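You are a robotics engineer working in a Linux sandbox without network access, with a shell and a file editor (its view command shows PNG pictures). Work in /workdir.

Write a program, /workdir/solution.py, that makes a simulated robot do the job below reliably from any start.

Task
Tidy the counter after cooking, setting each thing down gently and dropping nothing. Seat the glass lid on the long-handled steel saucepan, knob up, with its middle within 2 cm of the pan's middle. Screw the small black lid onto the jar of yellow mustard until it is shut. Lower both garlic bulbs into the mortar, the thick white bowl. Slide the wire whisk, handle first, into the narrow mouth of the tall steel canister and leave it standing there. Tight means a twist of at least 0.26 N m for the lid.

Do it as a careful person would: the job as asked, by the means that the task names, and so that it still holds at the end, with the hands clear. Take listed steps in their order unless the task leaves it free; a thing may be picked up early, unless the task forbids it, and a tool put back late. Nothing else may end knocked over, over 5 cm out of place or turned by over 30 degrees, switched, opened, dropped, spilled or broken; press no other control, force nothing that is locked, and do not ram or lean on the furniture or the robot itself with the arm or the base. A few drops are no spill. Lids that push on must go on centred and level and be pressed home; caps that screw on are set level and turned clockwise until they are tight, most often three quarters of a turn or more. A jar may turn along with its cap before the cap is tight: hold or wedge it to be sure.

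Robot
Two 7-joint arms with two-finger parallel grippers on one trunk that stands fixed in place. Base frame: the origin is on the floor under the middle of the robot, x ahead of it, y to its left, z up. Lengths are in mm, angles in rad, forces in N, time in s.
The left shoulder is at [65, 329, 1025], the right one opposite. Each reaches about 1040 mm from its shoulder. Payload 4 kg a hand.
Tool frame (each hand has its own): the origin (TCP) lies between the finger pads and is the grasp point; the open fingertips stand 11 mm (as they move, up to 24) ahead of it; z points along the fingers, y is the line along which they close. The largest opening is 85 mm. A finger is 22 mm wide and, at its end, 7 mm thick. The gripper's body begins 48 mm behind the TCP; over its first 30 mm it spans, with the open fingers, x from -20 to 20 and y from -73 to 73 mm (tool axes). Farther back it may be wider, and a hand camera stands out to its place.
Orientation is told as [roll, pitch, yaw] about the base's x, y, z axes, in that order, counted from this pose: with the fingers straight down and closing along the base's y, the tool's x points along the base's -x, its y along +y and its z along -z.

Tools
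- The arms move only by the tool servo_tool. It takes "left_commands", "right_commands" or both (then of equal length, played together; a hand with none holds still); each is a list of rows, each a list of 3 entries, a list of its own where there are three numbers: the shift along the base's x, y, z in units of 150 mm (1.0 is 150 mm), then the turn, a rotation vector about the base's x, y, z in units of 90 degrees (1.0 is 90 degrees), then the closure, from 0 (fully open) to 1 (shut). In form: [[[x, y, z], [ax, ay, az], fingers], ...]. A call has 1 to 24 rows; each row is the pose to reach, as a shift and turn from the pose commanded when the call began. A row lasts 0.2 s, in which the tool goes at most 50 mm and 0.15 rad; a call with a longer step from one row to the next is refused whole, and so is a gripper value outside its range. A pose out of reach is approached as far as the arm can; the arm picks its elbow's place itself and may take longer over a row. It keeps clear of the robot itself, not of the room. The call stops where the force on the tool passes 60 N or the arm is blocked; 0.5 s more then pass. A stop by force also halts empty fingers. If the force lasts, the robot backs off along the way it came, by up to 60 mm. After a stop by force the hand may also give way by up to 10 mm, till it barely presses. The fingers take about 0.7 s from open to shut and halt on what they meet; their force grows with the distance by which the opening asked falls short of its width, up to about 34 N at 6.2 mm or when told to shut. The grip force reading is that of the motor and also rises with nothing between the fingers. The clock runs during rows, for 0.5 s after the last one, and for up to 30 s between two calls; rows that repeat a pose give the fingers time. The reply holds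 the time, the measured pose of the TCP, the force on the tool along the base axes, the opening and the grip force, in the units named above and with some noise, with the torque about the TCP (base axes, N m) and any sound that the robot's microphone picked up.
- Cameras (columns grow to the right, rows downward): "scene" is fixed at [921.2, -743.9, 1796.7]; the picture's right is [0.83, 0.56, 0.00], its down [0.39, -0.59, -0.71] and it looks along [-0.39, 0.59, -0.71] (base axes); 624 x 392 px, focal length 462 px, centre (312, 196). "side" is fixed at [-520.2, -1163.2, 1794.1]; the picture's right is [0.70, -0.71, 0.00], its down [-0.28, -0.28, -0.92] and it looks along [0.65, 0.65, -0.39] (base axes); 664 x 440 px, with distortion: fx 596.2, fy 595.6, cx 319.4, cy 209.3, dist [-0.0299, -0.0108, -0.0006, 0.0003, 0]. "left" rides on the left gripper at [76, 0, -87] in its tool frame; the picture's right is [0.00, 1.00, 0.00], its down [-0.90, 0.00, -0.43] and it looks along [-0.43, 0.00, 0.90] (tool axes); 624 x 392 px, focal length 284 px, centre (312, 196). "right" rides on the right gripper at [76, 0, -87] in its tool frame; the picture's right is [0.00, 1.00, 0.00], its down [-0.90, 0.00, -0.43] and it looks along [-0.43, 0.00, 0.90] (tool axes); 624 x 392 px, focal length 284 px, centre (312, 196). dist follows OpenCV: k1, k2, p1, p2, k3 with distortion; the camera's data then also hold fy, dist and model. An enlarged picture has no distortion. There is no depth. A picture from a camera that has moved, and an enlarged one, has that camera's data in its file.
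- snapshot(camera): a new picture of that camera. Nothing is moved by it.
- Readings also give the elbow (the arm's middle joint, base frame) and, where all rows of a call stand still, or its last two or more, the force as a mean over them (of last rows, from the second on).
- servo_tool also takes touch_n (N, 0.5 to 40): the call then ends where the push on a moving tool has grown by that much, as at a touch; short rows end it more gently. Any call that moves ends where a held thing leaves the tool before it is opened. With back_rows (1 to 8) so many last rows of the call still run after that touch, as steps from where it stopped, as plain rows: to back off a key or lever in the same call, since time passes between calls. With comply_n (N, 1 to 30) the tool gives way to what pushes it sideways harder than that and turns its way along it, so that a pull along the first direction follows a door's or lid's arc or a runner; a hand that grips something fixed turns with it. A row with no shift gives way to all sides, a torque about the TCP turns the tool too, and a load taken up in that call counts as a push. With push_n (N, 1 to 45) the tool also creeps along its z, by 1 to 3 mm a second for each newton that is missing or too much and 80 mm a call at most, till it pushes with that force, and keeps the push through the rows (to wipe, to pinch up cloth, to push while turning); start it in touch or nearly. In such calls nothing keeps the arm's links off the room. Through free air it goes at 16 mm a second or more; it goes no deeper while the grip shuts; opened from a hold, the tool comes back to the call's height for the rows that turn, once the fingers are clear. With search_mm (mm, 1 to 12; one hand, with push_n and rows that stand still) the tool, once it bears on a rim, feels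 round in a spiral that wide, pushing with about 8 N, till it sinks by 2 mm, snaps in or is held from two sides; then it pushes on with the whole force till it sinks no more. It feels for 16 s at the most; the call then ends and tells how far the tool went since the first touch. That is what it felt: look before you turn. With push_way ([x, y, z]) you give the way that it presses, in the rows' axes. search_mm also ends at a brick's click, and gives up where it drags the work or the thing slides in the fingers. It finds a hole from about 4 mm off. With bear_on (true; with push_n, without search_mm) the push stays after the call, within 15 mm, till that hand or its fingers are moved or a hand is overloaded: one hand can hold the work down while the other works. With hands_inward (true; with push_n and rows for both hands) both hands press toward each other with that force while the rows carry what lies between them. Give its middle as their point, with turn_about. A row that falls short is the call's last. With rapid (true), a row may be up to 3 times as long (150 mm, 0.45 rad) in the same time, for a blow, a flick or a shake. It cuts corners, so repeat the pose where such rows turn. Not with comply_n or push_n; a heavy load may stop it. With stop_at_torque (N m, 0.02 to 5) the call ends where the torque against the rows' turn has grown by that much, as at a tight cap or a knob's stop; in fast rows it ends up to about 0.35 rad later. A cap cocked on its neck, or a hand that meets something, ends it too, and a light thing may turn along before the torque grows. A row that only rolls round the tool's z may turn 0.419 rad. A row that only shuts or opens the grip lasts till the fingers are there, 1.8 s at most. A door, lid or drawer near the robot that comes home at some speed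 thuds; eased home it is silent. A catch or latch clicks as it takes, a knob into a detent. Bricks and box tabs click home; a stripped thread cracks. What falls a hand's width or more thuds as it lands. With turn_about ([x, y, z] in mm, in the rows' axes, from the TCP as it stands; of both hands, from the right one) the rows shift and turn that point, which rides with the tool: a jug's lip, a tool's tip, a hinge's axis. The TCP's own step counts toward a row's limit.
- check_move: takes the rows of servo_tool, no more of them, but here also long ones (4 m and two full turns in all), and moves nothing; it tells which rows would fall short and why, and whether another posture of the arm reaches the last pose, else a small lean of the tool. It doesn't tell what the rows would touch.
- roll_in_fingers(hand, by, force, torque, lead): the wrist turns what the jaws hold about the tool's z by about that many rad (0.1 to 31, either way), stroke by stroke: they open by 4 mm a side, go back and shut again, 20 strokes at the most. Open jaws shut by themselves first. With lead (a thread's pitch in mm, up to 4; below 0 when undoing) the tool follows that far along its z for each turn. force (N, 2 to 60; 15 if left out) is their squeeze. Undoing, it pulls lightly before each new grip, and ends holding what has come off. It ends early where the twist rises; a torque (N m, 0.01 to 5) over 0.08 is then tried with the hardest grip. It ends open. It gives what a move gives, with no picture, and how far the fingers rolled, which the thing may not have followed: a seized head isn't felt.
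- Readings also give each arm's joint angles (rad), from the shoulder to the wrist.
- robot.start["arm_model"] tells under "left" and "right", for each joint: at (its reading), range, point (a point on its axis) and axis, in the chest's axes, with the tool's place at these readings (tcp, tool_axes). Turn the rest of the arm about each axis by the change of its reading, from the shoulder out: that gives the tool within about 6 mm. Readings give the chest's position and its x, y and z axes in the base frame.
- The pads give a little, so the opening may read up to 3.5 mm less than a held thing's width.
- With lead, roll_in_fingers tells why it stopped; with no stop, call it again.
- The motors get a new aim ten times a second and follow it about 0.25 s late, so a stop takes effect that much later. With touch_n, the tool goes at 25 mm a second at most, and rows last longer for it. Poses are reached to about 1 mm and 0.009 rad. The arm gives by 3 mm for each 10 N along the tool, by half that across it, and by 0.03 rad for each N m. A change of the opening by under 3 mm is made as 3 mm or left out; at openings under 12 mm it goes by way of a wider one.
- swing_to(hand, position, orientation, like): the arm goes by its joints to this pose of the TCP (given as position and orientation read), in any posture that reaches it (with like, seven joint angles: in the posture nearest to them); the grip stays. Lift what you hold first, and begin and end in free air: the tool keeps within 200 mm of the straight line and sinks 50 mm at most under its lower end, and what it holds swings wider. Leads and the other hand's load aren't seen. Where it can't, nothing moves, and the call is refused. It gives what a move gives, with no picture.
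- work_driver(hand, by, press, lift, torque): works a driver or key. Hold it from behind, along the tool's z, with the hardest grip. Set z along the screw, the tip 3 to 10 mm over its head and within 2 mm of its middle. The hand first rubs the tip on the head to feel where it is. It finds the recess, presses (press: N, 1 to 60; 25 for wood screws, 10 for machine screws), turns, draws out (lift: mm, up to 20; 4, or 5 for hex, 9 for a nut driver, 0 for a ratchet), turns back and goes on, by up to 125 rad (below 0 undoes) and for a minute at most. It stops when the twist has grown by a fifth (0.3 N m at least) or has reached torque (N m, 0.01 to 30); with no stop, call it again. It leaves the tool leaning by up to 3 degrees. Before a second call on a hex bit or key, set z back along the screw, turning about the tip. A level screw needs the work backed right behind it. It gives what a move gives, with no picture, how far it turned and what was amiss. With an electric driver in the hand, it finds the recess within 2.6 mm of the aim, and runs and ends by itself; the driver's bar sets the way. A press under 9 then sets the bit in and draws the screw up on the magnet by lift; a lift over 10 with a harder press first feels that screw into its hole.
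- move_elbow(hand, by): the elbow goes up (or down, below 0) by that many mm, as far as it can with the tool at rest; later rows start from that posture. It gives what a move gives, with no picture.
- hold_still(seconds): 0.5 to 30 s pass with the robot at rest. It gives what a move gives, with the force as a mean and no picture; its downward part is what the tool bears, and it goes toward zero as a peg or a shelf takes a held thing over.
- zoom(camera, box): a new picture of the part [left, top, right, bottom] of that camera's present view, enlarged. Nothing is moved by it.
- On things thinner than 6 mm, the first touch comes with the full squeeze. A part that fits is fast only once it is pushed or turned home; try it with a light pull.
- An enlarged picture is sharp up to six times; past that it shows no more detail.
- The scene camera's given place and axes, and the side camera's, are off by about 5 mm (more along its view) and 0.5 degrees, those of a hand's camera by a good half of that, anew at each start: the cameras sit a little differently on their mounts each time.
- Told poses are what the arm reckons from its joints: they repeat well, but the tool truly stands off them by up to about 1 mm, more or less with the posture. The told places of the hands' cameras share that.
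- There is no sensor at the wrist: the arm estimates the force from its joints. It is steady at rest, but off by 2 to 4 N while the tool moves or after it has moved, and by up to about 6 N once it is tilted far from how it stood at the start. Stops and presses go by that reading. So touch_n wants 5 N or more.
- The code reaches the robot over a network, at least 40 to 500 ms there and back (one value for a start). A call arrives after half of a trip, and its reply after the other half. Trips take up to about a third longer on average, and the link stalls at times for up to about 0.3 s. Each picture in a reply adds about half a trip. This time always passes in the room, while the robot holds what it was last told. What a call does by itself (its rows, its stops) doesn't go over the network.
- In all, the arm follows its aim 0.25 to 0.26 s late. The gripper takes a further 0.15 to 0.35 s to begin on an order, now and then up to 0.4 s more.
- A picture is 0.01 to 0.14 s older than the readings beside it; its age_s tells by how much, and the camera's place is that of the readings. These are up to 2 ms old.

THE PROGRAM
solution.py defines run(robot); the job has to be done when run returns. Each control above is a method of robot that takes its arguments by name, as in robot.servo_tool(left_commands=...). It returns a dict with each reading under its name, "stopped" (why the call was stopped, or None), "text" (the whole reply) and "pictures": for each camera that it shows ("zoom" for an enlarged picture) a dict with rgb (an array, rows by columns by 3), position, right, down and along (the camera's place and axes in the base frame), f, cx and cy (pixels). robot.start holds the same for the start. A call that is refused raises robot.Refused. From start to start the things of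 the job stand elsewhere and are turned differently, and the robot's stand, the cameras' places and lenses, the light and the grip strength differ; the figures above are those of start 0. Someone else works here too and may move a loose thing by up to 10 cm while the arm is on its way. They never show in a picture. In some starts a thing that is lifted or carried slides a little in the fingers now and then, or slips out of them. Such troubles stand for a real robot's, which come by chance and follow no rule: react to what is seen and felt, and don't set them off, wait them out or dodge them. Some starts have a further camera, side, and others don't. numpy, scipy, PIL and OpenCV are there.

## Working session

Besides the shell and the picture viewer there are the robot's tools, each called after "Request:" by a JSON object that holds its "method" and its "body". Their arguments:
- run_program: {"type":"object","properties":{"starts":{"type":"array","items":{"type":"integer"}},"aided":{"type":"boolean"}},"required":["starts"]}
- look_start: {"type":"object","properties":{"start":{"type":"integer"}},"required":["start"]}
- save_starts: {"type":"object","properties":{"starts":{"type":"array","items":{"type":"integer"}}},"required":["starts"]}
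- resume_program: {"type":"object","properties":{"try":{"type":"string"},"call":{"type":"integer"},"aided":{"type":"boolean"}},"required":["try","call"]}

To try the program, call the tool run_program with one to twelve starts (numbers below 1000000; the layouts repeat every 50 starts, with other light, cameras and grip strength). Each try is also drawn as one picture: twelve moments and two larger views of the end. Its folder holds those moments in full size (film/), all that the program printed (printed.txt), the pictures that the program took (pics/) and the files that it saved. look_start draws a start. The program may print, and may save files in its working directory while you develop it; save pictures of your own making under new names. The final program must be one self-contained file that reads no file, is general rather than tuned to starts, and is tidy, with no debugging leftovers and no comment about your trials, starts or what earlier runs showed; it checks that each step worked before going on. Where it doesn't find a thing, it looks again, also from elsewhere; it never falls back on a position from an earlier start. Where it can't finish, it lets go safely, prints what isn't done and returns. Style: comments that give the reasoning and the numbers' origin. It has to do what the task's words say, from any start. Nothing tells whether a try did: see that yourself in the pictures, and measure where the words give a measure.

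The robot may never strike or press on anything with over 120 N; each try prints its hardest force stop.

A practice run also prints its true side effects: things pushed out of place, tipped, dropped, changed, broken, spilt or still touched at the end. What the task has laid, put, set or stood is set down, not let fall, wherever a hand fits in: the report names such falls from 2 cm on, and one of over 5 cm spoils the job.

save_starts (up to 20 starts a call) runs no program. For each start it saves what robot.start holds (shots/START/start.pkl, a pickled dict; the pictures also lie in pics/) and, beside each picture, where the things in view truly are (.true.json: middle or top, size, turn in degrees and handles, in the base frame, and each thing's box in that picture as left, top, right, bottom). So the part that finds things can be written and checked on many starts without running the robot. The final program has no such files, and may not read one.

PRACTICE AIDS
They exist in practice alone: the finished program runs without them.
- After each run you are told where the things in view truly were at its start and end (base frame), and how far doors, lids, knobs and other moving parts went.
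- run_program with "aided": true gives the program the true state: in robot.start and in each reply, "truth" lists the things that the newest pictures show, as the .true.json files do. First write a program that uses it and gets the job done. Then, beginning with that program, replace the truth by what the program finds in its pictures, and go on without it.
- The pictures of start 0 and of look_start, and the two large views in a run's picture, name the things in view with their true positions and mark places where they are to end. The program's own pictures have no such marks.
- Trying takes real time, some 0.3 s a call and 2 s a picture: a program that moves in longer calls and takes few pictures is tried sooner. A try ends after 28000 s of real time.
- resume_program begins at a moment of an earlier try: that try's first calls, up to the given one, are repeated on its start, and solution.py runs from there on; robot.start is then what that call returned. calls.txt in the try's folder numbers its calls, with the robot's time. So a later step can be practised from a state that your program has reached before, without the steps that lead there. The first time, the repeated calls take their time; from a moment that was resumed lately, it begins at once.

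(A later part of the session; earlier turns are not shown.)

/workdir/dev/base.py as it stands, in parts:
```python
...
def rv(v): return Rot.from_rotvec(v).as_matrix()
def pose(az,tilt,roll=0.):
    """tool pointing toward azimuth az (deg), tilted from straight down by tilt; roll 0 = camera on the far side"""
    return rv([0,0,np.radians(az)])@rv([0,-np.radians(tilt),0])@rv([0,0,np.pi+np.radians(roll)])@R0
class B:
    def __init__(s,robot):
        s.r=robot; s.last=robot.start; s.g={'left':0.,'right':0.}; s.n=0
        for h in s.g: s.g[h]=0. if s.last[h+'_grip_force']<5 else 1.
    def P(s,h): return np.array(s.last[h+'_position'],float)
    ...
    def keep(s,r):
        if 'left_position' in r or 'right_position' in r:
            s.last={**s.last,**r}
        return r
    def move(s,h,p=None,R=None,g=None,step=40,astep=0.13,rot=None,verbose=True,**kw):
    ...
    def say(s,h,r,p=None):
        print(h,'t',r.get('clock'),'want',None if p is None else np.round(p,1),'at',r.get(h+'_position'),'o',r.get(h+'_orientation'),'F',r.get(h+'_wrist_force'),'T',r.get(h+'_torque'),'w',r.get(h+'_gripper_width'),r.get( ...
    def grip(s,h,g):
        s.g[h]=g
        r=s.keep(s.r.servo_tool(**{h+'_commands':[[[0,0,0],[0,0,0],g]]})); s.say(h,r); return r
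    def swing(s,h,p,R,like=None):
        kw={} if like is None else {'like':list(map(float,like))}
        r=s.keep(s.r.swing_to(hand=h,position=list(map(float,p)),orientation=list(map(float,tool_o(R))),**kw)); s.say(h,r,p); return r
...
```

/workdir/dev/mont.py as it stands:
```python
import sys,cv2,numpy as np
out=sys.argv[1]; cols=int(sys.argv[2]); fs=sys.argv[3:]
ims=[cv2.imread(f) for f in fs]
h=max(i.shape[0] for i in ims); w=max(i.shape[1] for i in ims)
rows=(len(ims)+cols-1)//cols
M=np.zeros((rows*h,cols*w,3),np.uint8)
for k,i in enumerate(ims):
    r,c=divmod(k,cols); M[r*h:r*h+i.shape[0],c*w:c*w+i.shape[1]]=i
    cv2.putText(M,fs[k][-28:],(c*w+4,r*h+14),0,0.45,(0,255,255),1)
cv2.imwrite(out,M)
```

```bash
cd /workdir && cat runs/005_start0/printed.txt | cut -c1-200 | sed -n 3,26p; python3 dev/mont.py /tmp/m1.png 3 $(ls runs/005_start0/pics/*left.png | grep -v 000_); python3 -c "
import cv2; a=cv2.imread('/tmp/m1.png'); cv2.imwrite('/tmp/m1.png',cv2.resize(a,None,fx=.75,fy=.75,interpolation=cv2.INTER_AREA))"; tail -5 runs/005_start0/calls.txt
```

```text
left t 19.4 want [ 532.6  270.1 1060.3] at [531.9, 270.3, 1059.8] o [-0.002, 0.552, 2.964] F [0.6, 0.3, -0.3] T [-0.14, 0.14, -0.06] w 72.5 0.0 q [0.087, 0.058, -0.01, 1.911, -0.068, 0.623, 0.124] el 
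left t 21.4 want [584.8 260.9 975.5] at [585.7, 260.5, 975.7] o [0.007, 0.56, 2.969] F [-0.3, -0.6, 0.0] T [0.01, 0.03, -0.12] w 72.5 0.1 q [0.084, 0.281, -0.024, 1.943, -0.101, 0.36, 0.155] el [176.9
left t 22.6 want None at [585.7, 261.0, 976.2] o [0.007, 0.562, 2.969] F [-0.4, -0.6, -0.1] T [0.01, 0.03, -0.12] w 72.5 0.1 q [0.084, 0.279, -0.024, 1.944, -0.101, 0.358, 0.155] el [175.9, 326.1, 142
left t 24.5 want None at [585.6, 260.9, 976.2] o [0.007, 0.562, 2.969] F [-0.2, -0.5, 0.0] T [-0.02, 0.04, -0.14] w 40.5 33.3 q [0.084, 0.279, -0.023, 1.944, -0.101, 0.358, 0.154] el [175.9, 326.1, 14
left t 26.8 want [ 584.8  260.9 1100.5] at [584.5, 260.7, 1101.2] o [0.005, 0.562, 2.969] F [-1.2, -0.3, -3.3] T [-0.13, -0.07, -0.09] w 40.5 33.4 q [0.103, 0.143, -0.002, 1.679, -0.061, 0.759, 0.103]
left t 28.0 want None at [584.6, 260.9, 1100.4] o [0.007, 0.562, 2.969] F [-1.4, -0.3, -3.3] T [-0.14, -0.09, -0.1] w 40.5 33.9 q [0.101, 0.145, -0.002, 1.681, -0.061, 0.757, 0.103] el [121.0, 329.0, 
   TRUTH [{'name': 'saucepan lid', 'centre': [589.0, 260.0, 1068.0], 'size': [180.0, 180.0, 58.0], 'yaw': -90.0, 'tilt': 0, 'foot_top_z': [1039.0, 1098.0], 'handles': [[589.0, 260.0, 1092.0]]}]
left t 30.3 want [ 764.8  170.9 1100.5] at [764.6, 171.2, 1098.7] o [-0.008, 0.56, 2.962] F [-0.2, 0.1, -3.3] T [-0.07, -0.02, -0.11] w 40.5 32.9 q [0.248, 0.618, 0.021, 0.974, 0.03, 0.991, -0.065] el
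left t 33.8 want [ 764.8  170.9 1045.5] at [765.6, 170.8, 1062.5] o [0.005, 0.56, 2.969] F [-0.1, -0.8, -2.3] T [0.04, 0.03, -0.02] w 40.5 33.8 q [0.237, 0.627, 0.014, 1.073, 0.021, 0.88, -0.065] el [
clock: 33.8
left_position: [765.6, 170.8, 1062.5]
left_orientation: [0.005, 0.56, 2.969]
left_wrist_force: [-0.1, -0.8, -2.3]
left_torque: [0.04, 0.03, -0.02]
left_gripper_width: 40.5
left_grip_force: 33.8
left_joint angles: [0.237, 0.627, 0.014, 1.073, 0.021, 0.88, -0.065]
left_elbow: [300.9, 276.8
   TRUTH [{'name': 'saucepan lid', 'centre': [770.0, 170.0, 1030.0], 'size': [180.0, 180.0, 58.0], 'yaw': -90.0, 'tilt': 0, 'foot_top_z': [1001.0, 1060.0], 'handles': [[770.0, 170.0, 1054.0]]}]
left t 35.5 want None at [765.5, 170.7, 1062.7] o [-0.002, 0.554, 2.965] F [-0.3, -0.8, -0.6] T [-0.08, -0.01, -0.06] w 72.5 0.0 q [0.243, 0.632, 0.017, 1.061, 0.026, 0.895, -0.066] el [303.1, 275.0, 
left t 36.8 want [ 723.8  178.1 1130.5] at [722.9, 178.2, 1129.9] o [-0.002, 0.557, 2.966] F [0.5, -0.4, 0.2] T [-0.07, 0.24, -0.11] w 72.5 0.0 q [0.248, 0.501, 0.016, 1.073, 0.03, 1.011, -0.07] el [2
   TRUTH [{'name': 'saucepan lid', 'centre': [770.0, 170.0, 1030.0], 'size': [180.0, 180.0, 58.0], 'yaw': -90.0, 'tilt': 0, 'foot_top_z': [1001.0, 1060.0], 'handles': [[770.0, 170.0, 1053.0]]}]
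left t 38.7 want [ 560.  100. 1150.] at [559.9, 100.4, 1150.3] o [-0.005, 0.01, 2.711] F [0.1, -0.3, 1.0] T [0.02, 0.14, 0.01] w 72.5 0.0 q [0.414, 0.63, -0.051, 0.635, 0.037, 1.868, -0.012] el [289.1
left t 40.2 want [ 550.   60. 1018.] at [550.4, 59.3, 1018.2] o [0.002, -0.005, 2.7] F [-1.1, -0.4, 0.4] T [-0.04, -0.09, -0.11] w 72.8 0.3 q [0.469, 0.639, -0.066, 1.047, 0.038, 1.463, -0.086] el [28
28 47.7 s servo_tool
29 48.5 s servo_tool
30 48.7 s snapshot
31 51.7 s servo_tool
32 51.9 s snapshot
```

View /tmp/m1.png

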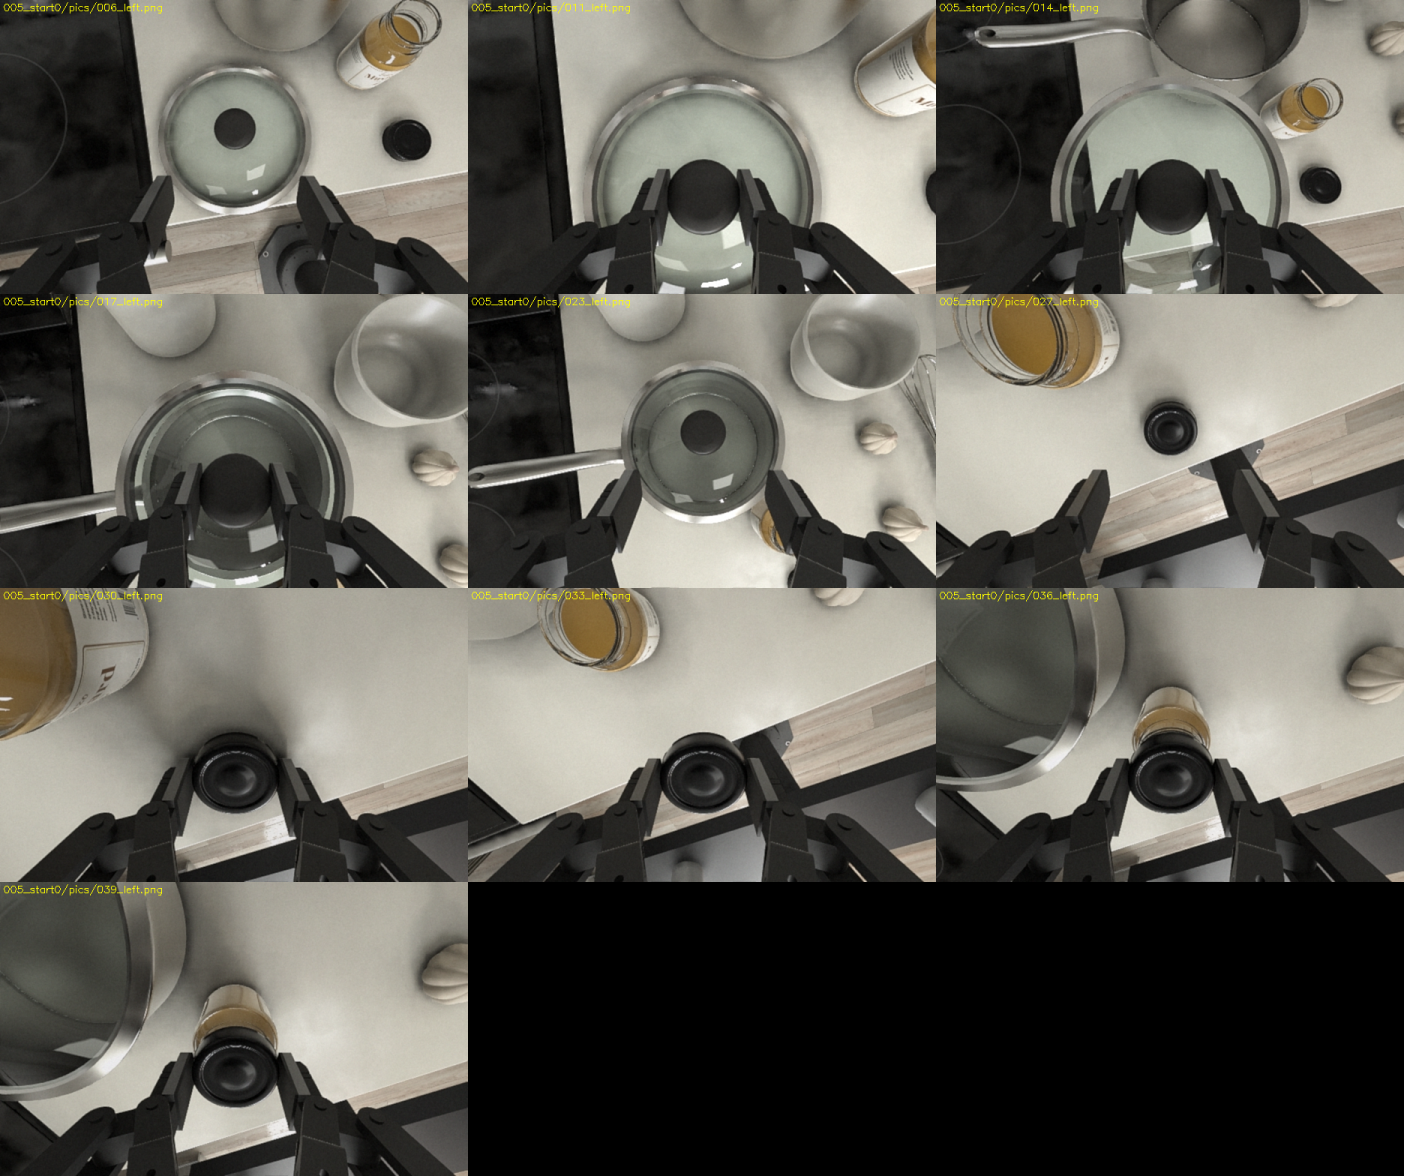

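```bash
cd /workdir && cat > dev/e4.py <<'E'
def run(robot):
    b=B(robot); h='left'
    r=b.keep(robot.hold_still(seconds=0.5)); b.say(h,r); b.g[h]=1
    def tr():
        t=robot.snapshot(camera='left')['truth']; t=t['things'] if isinstance(t,dict) else t
        print('   ',[(x['name'],x['centre'],x['yaw'],x['tilt'],x['foot_top_z']) for x in t if x['name'] in('lid','mustard jar')],[x for x in t if 'cap' in x['name']])
    r=b.keep(robot.servo_tool(left_commands=[[[0,0,0],[0,0,0],1]]*8,push_n=20)); b.say(h,r); tr()
    for i in range(6):
        r=b.move(h,rot=[0,0,-0.5],astep=0.1,push_n=20); print(r['text'].split('chest axes')[1][60:]); tr()
E
cat dev/base.py dev/e4.py > solution.py; sed -i "s/for h in s.g: s.g\[h\]=0. if s.last\[h+'_grip_force'\]<5 else 1./for h in s.g: s.g[h]=0. if s.last.get(h+'_grip_force',0)<5 else 1./" dev/base.py solution.py
```

```text
(no output)
```

Request:
{"method": "resume_program", "body": {"try": "005_start0", "call": 31, "aided": true}}

```text
start 0: the program ran to its end; ended at 67 s after 15 calls; force stops 0; side effects: mustard jar/cap is still touched; picture: runs/006_start0/film.png
truly, at the start (base frame, mm): saucepan lid middle [590.0, 260.0, 944.0], turned -90.0 degrees; saucepan middle [770.0, 253.0, 964.0], turned 90.0 degrees; mustard jar middle [650.0, 90.0, 958.0], turned -90.0 degrees; garlic bulb middle [612.0, -89.0, 937.0], turned 70.0 degrees; mortar middle [860.0, -37.0, 960.0], turned 80.0 degrees; garlic bulb middle [735.0, -89.0, 937.0], turned -164.0 degrees; whisk middle [698.0, -173.0, 932.0], turned 101.0 degrees; steel canister middle [620.0, -462.0, 1005.0], turned -55.0 degrees; lid middle [550.0, 60.0, 921.0], turned -90.0 degrees; toaster cancel button middle [725.0, -330.0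, 953.0], slid to -0.0 (shut 0.0, open 2.0); toaster browning dial middle [722.0, -390.0, 953.0], turned to 100.0 degrees (shut 0.0, open 250.0); sponge middle [650.0, -570.0, 931.0]
truly, at the end (base frame, mm): saucepan lid middle [770.0, 170.0, 1030.0], turned -90.0 degrees; saucepan middle [770.0, 253.0, 964.0], turned 90.0 degrees; mustard jar middle [651.0, 89.0, 958.0], turned -95.0 degrees; garlic bulb middle [612.0, -89.0, 937.0], turned 70.0 degrees; mortar middle [860.0, -37.0, 960.0], turned 80.0 degrees; garlic bulb middle [735.0, -89.0, 937.0], turned -164.0 degrees; whisk middle [698.0, -173.0, 932.0], turned 101.0 degrees; steel canister middle [620.0, -462.0, 1005.0], turned -55.0 degrees; lid middle [651.0, 89.0, 999.0], turned 98.0 degrees; cooking spoon middle [988.0, 203.0, 1047.0], turned 144.0 degrees; ladle middle [988.0, 237.0, 1027.0], turned 82.0 degrees; wooden spoon middle [1006.0, 185.0, 1063.0], turned 125.0 degrees; wooden spoon middle [1010.0, 259.0, 1050.0], turned -151.0 degrees; utensil crock middle [1021.0, 225.0, 999.0], turned -90.0 degrees; wooden spatula middle [1028.0, 188.0, 1051.0], turned -158.0 degrees; sponge middle [650.0, -570.0, 931.0]
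truly, parts that move: toaster cancel button slides from 0 (shut) to 2 (open) mm: -0 at the start, -0 to -0 on the way, -0 at the end; toaster browning dial turns from 0 (shut) to 250 (open) degrees: 100 at the start, 100 to 100 on the way, 100 at the end; toaster lever slides from 0 (shut) to 76 (open) mm: -0 at the start, -0 to -0 on the way, -0 at the end; top counter drawer slides from 0 (shut) to 495 (open) mm: 0 at the start, 0 to 0 on the way, 0 at the end
[649.3, 90.5, 1016.8] o [0.0, 0.016, 2.71] F [-3.0, 2.4, 19.9] T [-0.29, 0.2, -0.07] w 50.8 33.8 q [0.368, 0.86, -0.051, 0.627, 0.037, 1.641, 0.033] el [359.1, 220.1, 1298.9]   []
    [('mustard jar', [650.0, 90.0, 958.0], -90.0, 0, [915.0, 1001.0]), ('lid', [650.0, 90.0, 1001.0], -90.0, 0, [994.0, 1007.0])] []
left t 57.1 want [ 649.3   90.5 1016.8] at [650.1, 89.9, 1016.6] o [-0.004, 0.011, 2.208] F [-3.3, 0.9, 19.1] T [-0.17, 0.09, 0.02] w 50.8 34.2 q [0.346, 0.874, -0.134, 0.606, 0.101, 1.655, 0.511] el [364.9, 226.1, 1295.0]   []

    [('mustard jar', [651.0, 90.0, 958.0], -92.0, 0, [915.0, 1001.0]), ('lid', [651.0, 90.0, 1001.0], -119.0, 0, [994.0, 1007.0])] []
left t 58.9 want [ 650.1   89.9 1016.6] at [650.2, 90.1, 1016.3] o [-0.009, 0.01, 1.712] F [-0.3, 0.8, 20.9] T [-0.28, 0.24, -0.05] w 50.8 34.2 q [0.319, 0.878, -0.22, 0.607, 0.166, 1.653, 0.984] el [368.0, 233.9, 1295.1]   []

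    [('mustard jar', [651.0, 90.0, 958.0], -93.0, 0, [915.0, 1001.0]), ('lid', [651.0, 90.0, 1000.0], -147.0, 1, [994.0, 1007.0])] []
left t 60.9 want [ 650.2   90.1 1016.3] at [650.2, 90.0, 1016.0] o [-0.01, 0.0, 1.209] F [0.0, 1.0, 19.0] T [-0.03, 0.32, -0.01] w 50.8 33.9 q [0.3, 0.887, -0.302, 0.602, 0.236, 1.662, 1.461] el [372.0, 239.0, 1292.1]   []

    [('mustard jar', [651.0, 90.0, 958.0], -94.0, 0, [915.0, 1001.0]), ('lid', [650.0, 89.0, 1000.0], -176.0, 1, [993.0, 1007.0])] []
left t 62.8 want [ 650.2   90.  1016. ] at [650.3, 90.0, 1015.7] o [-0.012, -0.009, 0.714] F [1.0, -1.8, 20.9] T [0.22, 0.14, -0.01] w 50.8 33.9 q [0.279, 0.892, -0.384, 0.609, 0.302, 1.66, 1.93] el [375.0, 245.9, 1291.0]   []
, 1.0]]
    [('mustard jar', [651.0, 90.0, 958.0], -94.0, 0, [915.0, 1001.0]), ('lid', [650.0, 90.0, 1000.0], 156.0, 1, [993.0, 1007.0])] []
left t 64.7 want [ 650.3   90.  1015.7] at [650.7, 89.5, 1015.4] o [-0.007, -0.019, 0.215] F [1.1, -0.5, 19.2] T [0.06, -0.03, -0.04] w 50.8 34.1 q [0.258, 0.897, -0.466, 0.62, 0.368, 1.656, 2.403] el [378.1, 252.0, 1290.1]   []
, 1.0]]
    [('mustard jar', [651.0, 89.0, 958.0], -95.0, 0, [915.0, 1001.0]), ('lid', [651.0, 89.0, 999.0], 127.0, 0, [993.0, 1006.0])] []
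left t 66.6 want [ 650.7   89.5 1015.4] at [650.8, 89.2, 1015.0] o [-0.003, -0.021, -0.288] F [1.9, -1.6, 19.5] T [-0.12, 0.15, 0.0] w 50.8 34.3 q [0.236, 0.906, -0.548, 0.621, 0.428, 1.66, 2.885] el [382.0, 258.8, 1286.8]   []
, 1.0]]
    [('mustard jar', [651.0, 89.0, 958.0], -95.0, 0, [915.0, 1001.0]), ('lid', [651.0, 89.0, 999.0], 98.0, 0, [993.0, 1006.0])] []
```

```bash
cd /workdir && cat > dev/e4.py <<'E'
def run(robot):
    b=B(robot); h='left'
    r=b.keep(robot.hold_still(seconds=0.5)); b.say(h,r); b.g[h]=1
    def tr():
        t=robot.snapshot(camera='left')['truth']; t=t['things'] if isinstance(t,dict) else t
        print('   ',[(x['name'],x['centre'],x['yaw'],x['tilt'],x['foot_top_z']) for x in t if x['name'] in('lid','mustard jar')],[x for x in t if 'cap' in x['name']])
    for k in range(2):
        b.grip(h,0.25); b.move(h,rot=[0,0,5.4],astep=0.3); 
        R=b.R(h); w=np.cross(R[:,2],[0,0,-1]); b.move(h,[650.5,89.5,b.P(h)[2]],rv(w)@R); b.grip(h,1)
        r=b.keep(robot.servo_tool(left_commands=[[[0,0,0],[0,0,0],1]]*8,push_n=30)); b.say(h,r)
        for i in range(6):
            r=b.move(h,rot=[0,0,-0.9],astep=0.08,push_n=30,stop_at_torque=0.45); tr()
            if r['stopped']: break
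        if r['stopped']: break
    r=b.keep(robot.hold_still(seconds=0.5)); b.say(h,r)
E
cat dev/base.py dev/e4.py > solution.py; tail -2 runs/006_start0/calls.txt
```

```text
45 66.6 s servo_tool
46 66.8 s snapshot
```

Request:
{"method": "resume_program", "body": {"try": "006_start0", "call": 45, "aided": true}}

```text
start 0: the program ran to its end; ended at 99 s after 15 calls; force stops 0; side effects: mustard jar is still touched; picture: runs/007_start0/film.png
truly, at the start (base frame, mm): saucepan lid middle [590.0, 260.0, 944.0], turned -90.0 degrees; saucepan middle [770.0, 253.0, 964.0], turned 90.0 degrees; mustard jar middle [650.0, 90.0, 958.0], turned -90.0 degrees; garlic bulb middle [612.0, -89.0, 937.0], turned 70.0 degrees; mortar middle [860.0, -37.0, 960.0], turned 80.0 degrees; garlic bulb middle [735.0, -89.0, 937.0], turned -164.0 degrees; whisk middle [698.0, -173.0, 932.0], turned 101.0 degrees; steel canister middle [620.0, -462.0, 1005.0], turned -55.0 degrees; lid middle [550.0, 60.0, 921.0], turned -90.0 degrees; toaster cancel button middle [725.0, -330.0, 953.0], slid to -0.0 (shut 0.0, open 2.0); toaster browning dial middle [722.0, -390.0, 953.0], turned to 100.0 degrees (shut 0.0, open 250.0); sponge middle [650.0, -570.0, 931.0]
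truly, at the end (base frame, mm): saucepan lid middle [770.0, 170.0, 1030.0], turned -90.0 degrees; saucepan middle [770.0, 253.0, 964.0], turned 90.0 degrees; mustard jar middle [648.0, 83.0, 958.0], turned 75.0 degrees; garlic bulb middle [612.0, -89.0, 937.0], turned 70.0 degrees; mortar middle [860.0, -37.0, 960.0], turned 80.0 degrees; garlic bulb middle [735.0, -89.0, 937.0], turned -164.0 degrees; whisk middle [698.0, -173.0, 932.0], turned 101.0 degrees; steel canister middle [620.0, -462.0, 1005.0], turned -55.0 degrees; lid middle [648.0, 83.0, 999.0], turned -92.0 degrees; cooking spoon middle [988.0, 203.0, 1047.0], turned 144.0 degrees; ladle middle [988.0, 237.0, 1027.0], turned 82.0 degrees; wooden spoon middle [1006.0, 185.0, 1063.0], turned 125.0 degrees; utensil crock middle [1021.0, 225.0, 999.0], turned -90.0 degrees; wooden spoon middle [1010.0, 259.0, 1050.0], turned -151.0 degrees; wooden spatula middle [1028.0, 188.0, 1051.0], turned -158.0 degrees; top counter drawer middle [757.0, -271.0, 785.0], slid to 0.0 (shut 0.0, open 495.0)
truly, parts that move: toaster cancel button slides from 0 (shut) to 2 (open) mm: -0 at the start, -0 to -0 on the way, -0 at the end; toaster browning dial turns from 0 (shut) to 250 (open) degrees: 100 at the start, 100 to 100 on the way, 100 at the end; top counter drawer slides from 0 (shut) to 495 (open) mm: 0 at the start, 0 to 0 on the way, 0 at the end
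] T [0.03, -0.2, -0.07] w 63.5 0.1 q [0.571, 0.902, 0.63, 0.672, -0.483, 1.66, -2.162] el [343.1, 156.0, 1283.0]   []
left t 76.3 want [650.5  89.5 998.6] at [649.9, 89.8, 999.0] o [0.0, -0.002, -1.177] F [-0.8, -1.3, 1.1] T [0.05, -0.13, -0.08] w 63.5 0.1 q [0.569, 0.902, 0.628, 0.672, -0.482, 1.662, -2.159] el [343.1, 156.0, 1283.0]   []
left t 78.3 want None at [650.4, 90.0, 999.4] o [0.002, -0.002, -1.177] F [-0.7, -1.1, 1.0] T [0.07, -0.07, -0.09] w 52.5 32.9 q [0.569, 0.902, 0.628, 0.67, -0.482, 1.662, -2.159] el [343.8, 156.9, 1283.2]   []
left t 80.5 want None at [650.3, 90.2, 999.4] o [0.005, -0.017, -1.178] F [-4.0, 0.3, 30.7] T [-0.05, 0.36, -0.07] w 52.5 33.2 q [0.571, 0.888, 0.623, 0.698, -0.485, 1.635, -2.149] el [341.1, 157.9, 1287.1]   []
left t 85.6 want [650.3  90.2 999.4] at [648.3, 86.3, 999.4] o [0.01, -0.004, -2.072] F [-6.4, -3.0, 31.6] T [0.14, 0.39, 0.07] w 52.5 34.1 q [0.527, 0.878, 0.454, 0.682, -0.353, 1.623, -1.316] el [344.1, 172.0, 1291.0]   []
    [('mustard jar', [648.0, 85.0, 958.0], -146.0, 0, [915.0, 1001.0]), ('lid', [648.0, 85.0, 999.0], 47.0, 0, [993.0, 1006.0])] []
left t 89.7 want [648.3  86.3 999.4] at [651.8, 88.8, 999.3] o [0.012, 0.023, -2.963] F [-2.2, 0.7, 30.4] T [0.01, 0.22, 0.16] w 52.5 33.7 q [0.476, 0.857, 0.284, 0.7, -0.215, 1.58, -0.471] el [346.0, 189.0, 1299.0]   []
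    [('mustard jar', [651.0, 88.0, 958.0], 163.0, 0, [915.0, 1001.0]), ('lid', [651.0, 88.0, 999.0], -3.0, 0, [993.0, 1006.0])] []
left t 93.1 want [651.8  88.8 999.3] at [652.1, 83.3, 999.5] o [0.007, 0.033, 2.41] F [1.8, -6.1, 30.3] T [-0.57, 0.15, 0.04] w 52.5 33.7 q [0.414, 0.859, 0.096, 0.686, -0.093, 1.573, 0.379] el [354.1, 207.0, 1299.1]   []
    [('mustard jar', [652.0, 84.0, 958.0], 112.0, 0, [915.0, 1001.0]), ('lid', [652.0, 84.0, 999.0], -55.0, 0, [993.0, 1006.0])] []
left t 97.8 want [652.1  83.3 999.5] at [648.5, 82.4, 999.6] o [0.002, 0.028, 1.764] F [-0.5, -1.9, 2.2] T [0.04, 0.14, 0.04] w 52.0 33.0 q [0.374, 0.866, -0.035, 0.67, 0.002, 1.592, 0.981] el [360.1, 217.9, 1297.9] STOP stopped in row 9 (left hand): the torque grew by the amount asked; the commanded pose is now the measured one []
    [('mustard jar', [648.0, 83.0, 958.0], 75.0, 0, [915.0, 1001.0]), ('lid', [648.0, 83.0, 999.0], -92.0, 0, [993.0, 1006.0])] []
left t 99.2 want None at [648.5, 82.4, 999.6] o [0.002, 0.028, 1.764] F [-0.8, -2.2, 2.5] T [0.04, 0.15, 0.03] w 52.0 33.2 q [0.374, 0.866, -0.035, 0.668, 0.002, 1.593, 0.981] el [360.1, 217.8, 1297.1]   []
```

```bash
cd /workdir && cat runs/007_start0/printed.txt | sed -e 's/ q \[[^]]*\] el \[[^]]*\]//' -e 's/want \[[^]]*\]//' | cut -c1-260
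```

```text
left t 67.8 want None at [650.8, 89.3, 1014.9] o [-0.002, -0.021, -0.29] F [2.1, -1.5, 19.4] T [-0.15, 0.17, -0.02] w 50.8 33.7   []
left t 69.5 want None at [650.8, 89.3, 1014.9] o [-0.002, -0.021, -0.29] F [0.5, -1.1, 0.5] T [-0.07, 0.14, -0.04] w 63.5 0.0   []
left t 75.5  at [649.9, 89.7, 998.6] o [0.0, -0.002, -1.171] F [-1.0, -1.4, 0.7] T [0.03, -0.2, -0.07] w 63.5 0.1   []
left t 76.3  at [649.9, 89.8, 999.0] o [0.0, -0.002, -1.177] F [-0.8, -1.3, 1.1] T [0.05, -0.13, -0.08] w 63.5 0.1   []
left t 78.3 want None at [650.4, 90.0, 999.4] o [0.002, -0.002, -1.177] F [-0.7, -1.1, 1.0] T [0.07, -0.07, -0.09] w 52.5 32.9   []
left t 80.5 want None at [650.3, 90.2, 999.4] o [0.005, -0.017, -1.178] F [-4.0, 0.3, 30.7] T [-0.05, 0.36, -0.07] w 52.5 33.2   []
left t 85.6  at [648.3, 86.3, 999.4] o [0.01, -0.004, -2.072] F [-6.4, -3.0, 31.6] T [0.14, 0.39, 0.07] w 52.5 34.1   []
    [('mustard jar', [648.0, 85.0, 958.0], -146.0, 0, [915.0, 1001.0]), ('lid', [648.0, 85.0, 999.0], 47.0, 0, [993.0, 1006.0])] []
left t 89.7  at [651.8, 88.8, 999.3] o [0.012, 0.023, -2.963] F [-2.2, 0.7, 30.4] T [0.01, 0.22, 0.16] w 52.5 33.7   []
    [('mustard jar', [651.0, 88.0, 958.0], 163.0, 0, [915.0, 1001.0]), ('lid', [651.0, 88.0, 999.0], -3.0, 0, [993.0, 1006.0])] []
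left t 93.1  at [652.1, 83.3, 999.5] o [0.007, 0.033, 2.41] F [1.8, -6.1, 30.3] T [-0.57, 0.15, 0.04] w 52.5 33.7   []
    [('mustard jar', [652.0, 84.0, 958.0], 112.0, 0, [915.0, 1001.0]), ('lid', [652.0, 84.0, 999.0], -55.0, 0, [993.0, 1006.0])] []
left t 97.8  at [648.5, 82.4, 999.6] o [0.002, 0.028, 1.764] F [-0.5, -1.9, 2.2] T [0.04, 0.14, 0.04] w 52.0 33.0 STOP stopped in row 9 (left hand): the torque grew by the amount asked; the commanded pose is now the measured one []
    [('mustard jar', [648.0, 83.0, 958.0], 75.0, 0, [915.0, 1001.0]), ('lid', [648.0, 83.0, 999.0], -92.0, 0, [993.0, 1006.0])] []
left t 99.2 want None at [648.5, 82.4, 999.6] o [0.002, 0.028, 1.764] F [-0.8, -2.2, 2.5] T [0.04, 0.15, 0.03] w 52.0 33.2   []
```

```bash
cd /workdir && sed -n 24,28p runs/005_start0/calls.txt; cat > dev/e4.py <<'E'
def run(robot):
    b=B(robot); h='left'
    r=b.keep(robot.hold_still(seconds=0.5)); b.say(h,r); b.g[h]=1
    def tr():
        t=robot.snapshot(camera='right')['truth']; t=t['things'] if isinstance(t,dict) else t
        print('   ',[(x['name'],x['centre'],x['yaw'],x['tilt'],x['foot_top_z']) for x in t if x['name'] in('lid','mustard jar')],[x for x in t if 'cap' in x['name']])
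    RL=pose(-55,0)
    b.move(h,[540,220,1100],RL)
    R=pose(35,75); z=R[:,2]; g=np.array([650,90,915+42])-8*z
    b.move('right',g-100*z+[0,0,110],R); b.move('right',g-100*z,R); tr()
    robot.snapshot(camera='left')
    b.move('right',g,R,step=15); b.grip('right',1); tr()
    j=np.array([650,90,938.])
    b.move(h,j+[0,0,120],RL); b.move(h,j+[0,0,92],RL);tr()
    r=b.move(h,j+[0,0,70],RL,step=2,touch_n=6); tr()
    for i in range(3):
        r=b.keep(robot.roll_in_fingers(hand=h,by=6.0,force=30,torque=0.45,lead=4)); b.say(h,r); print(r['text'].split('chest axes')[1][55:]); print([k for k in r if k not in robot.start]); tr()
    robot.snapshot(camera='scene')
E
cat dev/base.py dev/e4.py > solution.py
```

```text
24 44.0 s servo_tool
25 44.2 s snapshot
26 46.1 s servo_tool
27 46.3 s snapshot
28 47.7 s servo_tool
```

Request:
{"method": "resume_program", "body": {"try": "005_start0", "call": 26, "aided": true}}

```text
start 0: the program ran to its end; ended at 141 s after 21 calls; force stops 0; side effects: mustard jar is still touched; picture: runs/008_start0/film.png
truly, at the start (base frame, mm): saucepan lid middle [590.0, 260.0, 944.0], turned -90.0 degrees; saucepan middle [770.0, 253.0, 964.0], turned 90.0 degrees; mustard jar middle [650.0, 90.0, 958.0], turned -90.0 degrees; garlic bulb middle [612.0, -89.0, 937.0], turned 70.0 degrees; mortar middle [860.0, -37.0, 960.0], turned 80.0 degrees; garlic bulb middle [735.0, -89.0, 937.0], turned -164.0 degrees; whisk middle [698.0, -173.0, 932.0], turned 101.0 degrees; steel canister middle [620.0, -462.0, 1005.0], turned -55.0 degrees; lid middle [550.0, 60.0, 921.0], turned -90.0 degrees; toaster cancel button middle [725.0, -330.0, 953.0], slid to -0.0 (shut 0.0, open 2.0); toaster browning dial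 middle [722.0, -390.0, 953.0], turned to 100.0 degrees (shut 0.0, open 250.0); sponge middle [650.0, -570.0, 931.0]
truly, at the end (base frame, mm): saucepan lid middle [770.0, 170.0, 1030.0], turned -90.0 degrees; saucepan middle [770.0, 253.0, 964.0], turned 90.0 degrees; mustard jar middle [648.0, 89.0, 958.0], turned -99.0 degrees; garlic bulb middle [612.0, -89.0, 937.0], turned 70.0 degrees; mortar middle [860.0, -37.0, 960.0], turned 80.0 degrees; garlic bulb middle [735.0, -89.0, 937.0], turned -164.0 degrees; whisk middle [698.0, -173.0, 932.0], turned 101.0 degrees; steel canister middle [620.0, -462.0, 1005.0], turned -55.0 degrees; lid middle [648.0, 89.0, 998.0], turned -93.0 degrees; cooking spoon middle [988.0, 203.0, 1047.0], turned 144.0 degrees; ladle middle [988.0, 237.0, 1027.0], turned 82.0 degrees; wooden spoon middle [1006.0, 185.0, 1063.0], turned 125.0 degrees; wooden spoon middle [1010.0, 259.0, 1050.0], turned -151.0 degrees; utensil crock middle [1021.0, 225.0, 999.0], turned -90.0 degrees; wooden spatula middle [1028.0, 188.0, 1051.0], turned -158.0 degrees; top counter drawer middle [757.0, -271.0, 785.0], slid to 0.0 (shut 0.0, open 495.0)
truly, parts that move: toaster cancel button slides from 0 (shut) to 2 (open) mm: -0 at the start, -0 to -0 on the way, -0 at the end; toaster browning dial turns from 0 (shut) to 250 (open) degrees: 100 at the start, 100 to 100 on the way, 100 at the end; toaster lever slides from 0 (shut) to 76 (open) mm: -0 at the start, -0 to -0 on the way, -0 at the end; top counter drawer slides from 0 (shut) to 495 (open) mm: 0 at the start, 0 to 0 on the way, 0 at the end
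.6, 1030.8] o [0.002, 0.0, 2.178] F [-1.2, -0.6, 1.2] T [-0.14, -0.2, -0.05] w 50.8 33.6 q [0.349, 0.894, -0.14, 0.52, 0.11, 1.733, 0.543] el [369.1, 223.1, 1289.0]   []
    [('mustard jar', [650.0, 91.0, 958.0], -89.0, 0, [915.0, 1001.0]), ('lid', [650.0, 90.0, 1015.0], -120.0, 0, [1008.0, 1021.0])] []
left t 67.2 want [ 650.   90. 1008.] at [649.9, 90.4, 1017.2] o [0.002, -0.007, 2.18] F [-1.1, -1.5, -2.4] T [0.09, -0.05, -0.17] w 50.8 34.3 q [0.349, 0.894, -0.138, 0.564, 0.112, 1.695, 0.539] el [370.0, 223.0, 1288.9] STOP stopped in row 8 (left hand): the force on the tool changed by as much as was asked; the commanded pose now lies on the row's line, as far along as the tool got []
    [('mustard jar', [650.0, 90.0, 958.0], -89.0, 0, [915.0, 1001.0]), ('lid', [650.0, 90.0, 1003.0], -120.0, 0, [997.0, 1010.0])] []
left t 114.3 want None at [649.9, 89.6, 1016.0] o [0.003, 0.002, 0.758] F [-0.2, -1.6, 1.4] T [0.12, -0.08, -0.17] w 75.2 0.1 q [0.297, 0.909, -0.346, 0.565, 0.274, 1.698, 1.904] el [377.8, 239.1, 1284.9] STOP the twist at the wrist rose to the torque asked for []
ingers rolled: 5.48
strokes: 6
stopped: the twist at the wrist rose to the torque asked for
['left_mean force', 'right_mean force', 'fingers rolled', 'strokes']
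    [('mustard jar', [650.0, 90.0, 958.0], -90.0, 0, [915.0, 1001.0]), ('lid', [650.0, 90.0, 998.0], -84.0, 0, [991.0, 1005.0])] []
left t 127.1 want None at [649.7, 89.7, 1016.2] o [0.009, 0.007, 0.696] F [-0.6, 0.8, 1.3] T [-0.24, -0.05, -0.09] w 74.0 0.1 q [0.297, 0.918, -0.354, 0.546, 0.279, 1.714, 1.965] el [380.2, 238.1, 1282.1] STOP the twist at the wrist rose to the torque asked for []
ingers rolled: 0.017
strokes: 2
stopped: the twist at the wrist rose to the torque asked for
['left_mean force', 'right_mean force', 'fingers rolled', 'strokes']
    [('mustard jar', [648.0, 89.0, 958.0], -94.0, 0, [915.0, 1001.0]), ('lid', [648.0, 89.0, 998.0], -88.0, 0, [991.0, 1005.0])] []
left t 140.8 want None at [649.4, 88.9, 1016.4] o [0.016, 0.007, 0.625] F [1.2, -1.2, 1.0] T [-0.01, 0.24, -0.07] w 74.0 0.1 q [0.3, 0.925, -0.36, 0.531, 0.288, 1.73, 2.035] el [380.9, 236.0, 1280.0] STOP the twist at the wrist rose to the torque asked for []
ingers rolled: 0.017
strokes: 2
stopped: the twist at the wrist rose to the torque asked for
['left_mean force', 'right_mean force', 'fingers rolled', 'strokes']
    [('mustard jar', [648.0, 89.0, 958.0], -99.0, 0, [915.0, 1001.0]), ('lid', [648.0, 89.0, 998.0], -93.0, 0, [991.0, 1005.0])] []
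```

```bash
cd /workdir && cat runs/008_start0/printed.txt | sed -e 's/ el \[[^]]*\]//' | cut -c1-420;  python3 dev/mont.py /tmp/m1.png 3 $(ls runs/008_start0/pics/*.png | grep -v 000_ | tail -9); python3 -c "
import cv2; a=cv2.imread('/tmp/m1.png'); cv2.imwrite('/tmp/m1.png',cv2.resize(a,None,fx=.75,fy=.75,interpolation=cv2.INTER_AREA))"
```

```text
left t 47.3 want None at [549.7, 60.4, 1048.0] o [0.003, -0.004, 2.71] F [0.1, 0.1, 0.3] T [-0.05, 0.05, -0.03] w 50.8 33.6 q [0.468, 0.627, -0.066, 0.972, 0.037, 1.546, -0.093]   []
left t 49.2 want [ 540.  220. 1100.] at [539.7, 219.7, 1100.0] o [-0.002, 0.004, 2.178] F [0.7, -1.4, 1.1] T [0.06, 0.24, -0.21] w 50.8 33.8 q [0.127, 0.442, -0.166, 1.124, 0.07, 1.578, 0.688]   []
right t 56.1 want [ 564.5   30.2 1095. ] at [564.6, 29.8, 1094.9] o [0.014, 1.307, -2.52] F [1.2, -7.0, -2.2] T [0.37, -0.46, 0.79] w 85.2 0.1 q [-1.618, -1.052, -1.405, 2.149, -2.393, 1.21, 1.639]   []
right t 57.4 want [564.5  30.2 985. ] at [563.9, 29.6, 985.0] o [-0.021, 1.311, -2.554] F [2.0, -6.5, 0.0] T [0.25, -0.17, 0.95] w 85.2 0.0 q [-1.703, -1.281, -1.623, 2.251, -2.723, 1.346, 1.737]   []
    [('mustard jar', [650.0, 90.0, 958.0], -90.0, 0, [915.0, 1001.0]), ('lid', [540.0, 219.0, 1084.0], -120.0, 0, [1077.0, 1091.0])] []
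right t 60.0 want [643.7  85.6 959.1] at [644.2, 86.1, 958.4] o [0.003, 1.307, -2.527] F [1.2, -6.1, 0.3] T [0.09, -0.21, 0.78] w 85.2 0.1 q [-1.789, -1.37, -1.693, 1.934, -2.787, 1.138, 1.655]   []
right t 61.8 want None at [643.8, 86.4, 958.8] o [-0.005, 1.309, -2.531] F [0.7, -5.3, 0.2] T [0.17, -0.18, 0.75] w 59.2 33.8 q [-1.791, -1.37, -1.693, 1.936, -2.789, 1.145, 1.655]   []
    [('mustard jar', [650.0, 91.0, 958.0], -89.0, 0, [915.0, 1001.0]), ('lid', [540.0, 219.0, 1084.0], -120.0, 0, [1077.0, 1091.0])] []
left t 63.7 want [ 650.   90. 1058.] at [650.7, 90.1, 1058.0] o [-0.002, 0.003, 2.18] F [-0.4, -0.5, 0.8] T [-0.22, -0.15, -0.1] w 50.8 33.5 q [0.36, 0.923, -0.134, 0.37, 0.112, 1.848, 0.552]   []
left t 64.7 want [ 650.   90. 1030.] at [649.8, 90.6, 1030.8] o [0.002, 0.0, 2.178] F [-1.2, -0.6, 1.2] T [-0.14, -0.2, -0.05] w 50.8 33.6 q [0.349, 0.894, -0.14, 0.52, 0.11, 1.733, 0.543]   []
    [('mustard jar', [650.0, 91.0, 958.0], -89.0, 0, [915.0, 1001.0]), ('lid', [650.0, 90.0, 1015.0], -120.0, 0, [1008.0, 1021.0])] []
left t 67.2 want [ 650.   90. 1008.] at [649.9, 90.4, 1017.2] o [0.002, -0.007, 2.18] F [-1.1, -1.5, -2.4] T [0.09, -0.05, -0.17] w 50.8 34.3 q [0.349, 0.894, -0.138, 0.564, 0.112, 1.695, 0.539] STOP stopped in row 8 (left hand): the force on the tool changed by as much as was asked; the commanded pose now lies on the row's line, as far along as the tool got []
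    [('mustard jar', [650.0, 90.0, 958.0], -89.0, 0, [915.0, 1001.0]), ('lid', [650.0, 90.0, 1003.0], -120.0, 0, [997.0, 1010.0])] []
left t 114.3 want None at [649.9, 89.6, 1016.0] o [0.003, 0.002, 0.758] F [-0.2, -1.6, 1.4] T [0.12, -0.08, -0.17] w 75.2 0.1 q [0.297, 0.909, -0.346, 0.565, 0.274, 1.698, 1.904] STOP the twist at the wrist rose to the torque asked for []
ingers rolled: 5.48
strokes: 6
stopped: the twist at the wrist rose to the torque asked for
['left_mean force', 'right_mean force', 'fingers rolled', 'strokes']
    [('mustard jar', [650.0, 90.0, 958.0], -90.0, 0, [915.0, 1001.0]), ('lid', [650.0, 90.0, 998.0], -84.0, 0, [991.0, 1005.0])] []
left t 127.1 want None at [649.7, 89.7, 1016.2] o [0.009, 0.007, 0.696] F [-0.6, 0.8, 1.3] T [-0.24, -0.05, -0.09] w 74.0 0.1 q [0.297, 0.918, -0.354, 0.546, 0.279, 1.714, 1.965] STOP the twist at the wrist rose to the torque asked for []
ingers rolled: 0.017
strokes: 2
stopped: the twist at the wrist rose to the torque asked for
['left_mean force', 'right_mean force', 'fingers rolled', 'strokes']
    [('mustard jar', [648.0, 89.0, 958.0], -94.0, 0, [915.0, 1001.0]), ('lid', [648.0, 89.0, 998.0], -88.0, 0, [991.0, 1005.0])] []
left t 140.8 want None at [649.4, 88.9, 1016.4] o [0.016, 0.007, 0.625] F [1.2, -1.2, 1.0] T [-0.01, 0.24, -0.07] w 74.0 0.1 q [0.3, 0.925, -0.36, 0.531, 0.288, 1.73, 2.035] STOP the twist at the wrist rose to the torque asked for []
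ingers rolled: 0.017
strokes: 2
stopped: the twist at the wrist rose to the torque asked for
['left_mean force', 'right_mean force', 'fingers rolled', 'strokes']
    [('mustard jar', [648.0, 89.0, 958.0], -99.0, 0, [915.0, 1001.0]), ('lid', [648.0, 89.0, 998.0], -93.0, 0, [991.0, 1005.0])] []
```

View /tmp/m1.png

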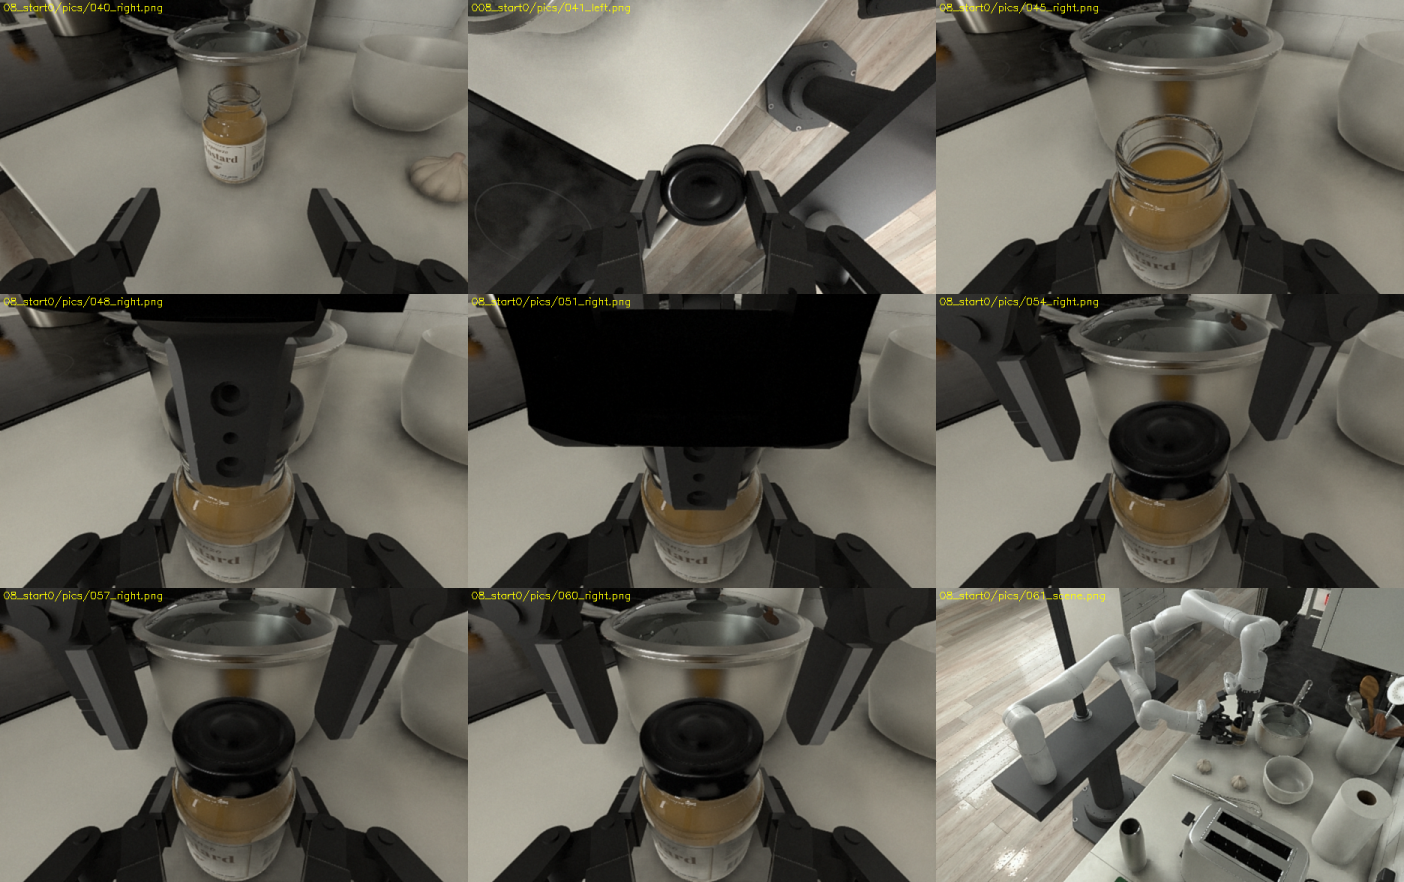

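```bash
cd /workdir && cat > /tmp/t.py <<'E'
import numpy as np
def hand(w):
    # points on the hand outline, tool frame
    adv=np.interp(w,[0,20,51,85],[13,13,10,0]); y=w/2
    P=[]
    def seg(a,b,hx,n=8):
        for t in np.linspace(0,1,n):
            z,yy=np.array(a)*(1-t)+np.array(b)*t
            for sx in(-1,1):
                for sy in(-1,1): P.append([sx*hx,sy*yy,z])
    k=np.interp(w,[0,51,85],[57,66,68]); kz=np.interp(w,[0,51,85],[-70,-81,-92])
    seg((11+adv,y+7),(4+adv,y+7),11,2); seg((4+adv,y+12.5),(-26+adv,y+12.5),11,4)
    seg((-26+adv,y+12.5),(-37+adv,y+31),13.5,4); seg((-37+adv,y+31),(kz,k),13.5,10)
    seg((-28+adv,y+6),(-80,14),19.5,6); seg((-48,12),(-105,20),17,6)
    for z in (-105,-120,-140):
        for a in np.linspace(0,6.28,16): P.append([38*np.cos(a),38*np.sin(a),z])
    return np.array(P)
prof=np.array([(30,10),(45,18),(57,40),(62,70),(63,91)])
for th in (0,15,25,30,35,40,45):
    t=np.radians(th); Z=np.array([np.sin(t),0,-np.cos(t)]); X=np.array([np.cos(t),0,np.sin(t)]); R=np.c_[X,[0,-1,0],Z]
    H=np.r_[hand(47),hand(54)]; g=np.array([0,0,14.])
    H=(H-g)@R.T; best=None
    for z0 in range(25,100):
        for u in range(0,45):
            Q=H+[u,0,z0]; r=np.hypot(Q[:,0],Q[:,1])
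            ok=(Q[:,2]>93)|(r<np.interp(Q[:,2],prof[:,1],prof[:,0])-1)|(r>72)
            if ok.all() and u+24<np.interp(z0,prof[:,1],prof[:,0])+1: best=(u,z0);break
        if best:break
    print(th,best)
E
python3 /tmp/t.py
cat > dev/e5.py <<'E'
def run(robot):
    b=B(robot)
    for h,sg in (('left',1),('right',-1)):
        b.swing(h,[420,sg*330,1200],pose(0,20),[0,-0.1,0,1.57,0,1.3,0])
    h='right'
    def tr(name,cam='right'):
        t=robot.snapshot(camera=cam)['truth']; t=t['things'] if isinstance(t,dict) else t
        print('   ',[(x['name'],x['centre'],x['yaw'],x['tilt'],x['foot_top_z']) for x in t if x['name'] in name])
    for c,u in (([735,-89,934],28),([612,-89,934],28)):
        R=pose(20,33); z=R[:,2]; g=np.array(c)-14*z
        b.move(h,g+[-40,0,150],R,g=0.15); b.move(h,g-40*z,R); b.move(h,g,R,step=15); b.grip(h,1); tr(['garlic bulb'])
        b.move(h,g+[0,0,120],R)
        m=np.array([860,-37,915.])+u*np.array([np.cos(.35),np.sin(.35),0])
        b.move(h,m+[0,0,125]-14*z,R); tr(['garlic bulb'])
        b.move(h,m+[0,0,85]-14*z,R)
        b.move(h,m+[0,0,30]-14*z,R,step=4,touch_n=5); tr(['garlic bulb','mortar'])
        b.grip(h,1-(b.last['right_gripper_width']+8)/85); tr(['garlic bulb','mortar'])
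        b.move(h,b.P(h)+[-30,-10,100],R); tr(['garlic bulb','mortar'])
    a=np.radians(2.7); d=np.array([np.cos(a),np.sin(a),0]); c=np.array([698,-173,0])+d*(212-147)+[0,0,936]
    R=pose(2.7,10); z=R[:,2]; g=c-10*z
    b.move(h,g-90*z+[-20,0,0],R,g=0.2); tr(['whisk']); b.move(h,g,R,step=15); b.grip(h,1); tr(['whisk'])
    b.move(h,g+[0,0,30],R,step=10); tr(['whisk'])
    b.move(h,g+[-100,0,200],R,step=20); tr(['whisk']);robot.snapshot(camera='scene')
E
cat dev/base.py dev/e5.py > solution.py
```

```text
0 (0, 34)
15 (17, 35)
25 (26, 39)
30 (30, 43)
35 (34, 49)
40 (30, 56)
45 (32, 61)
```

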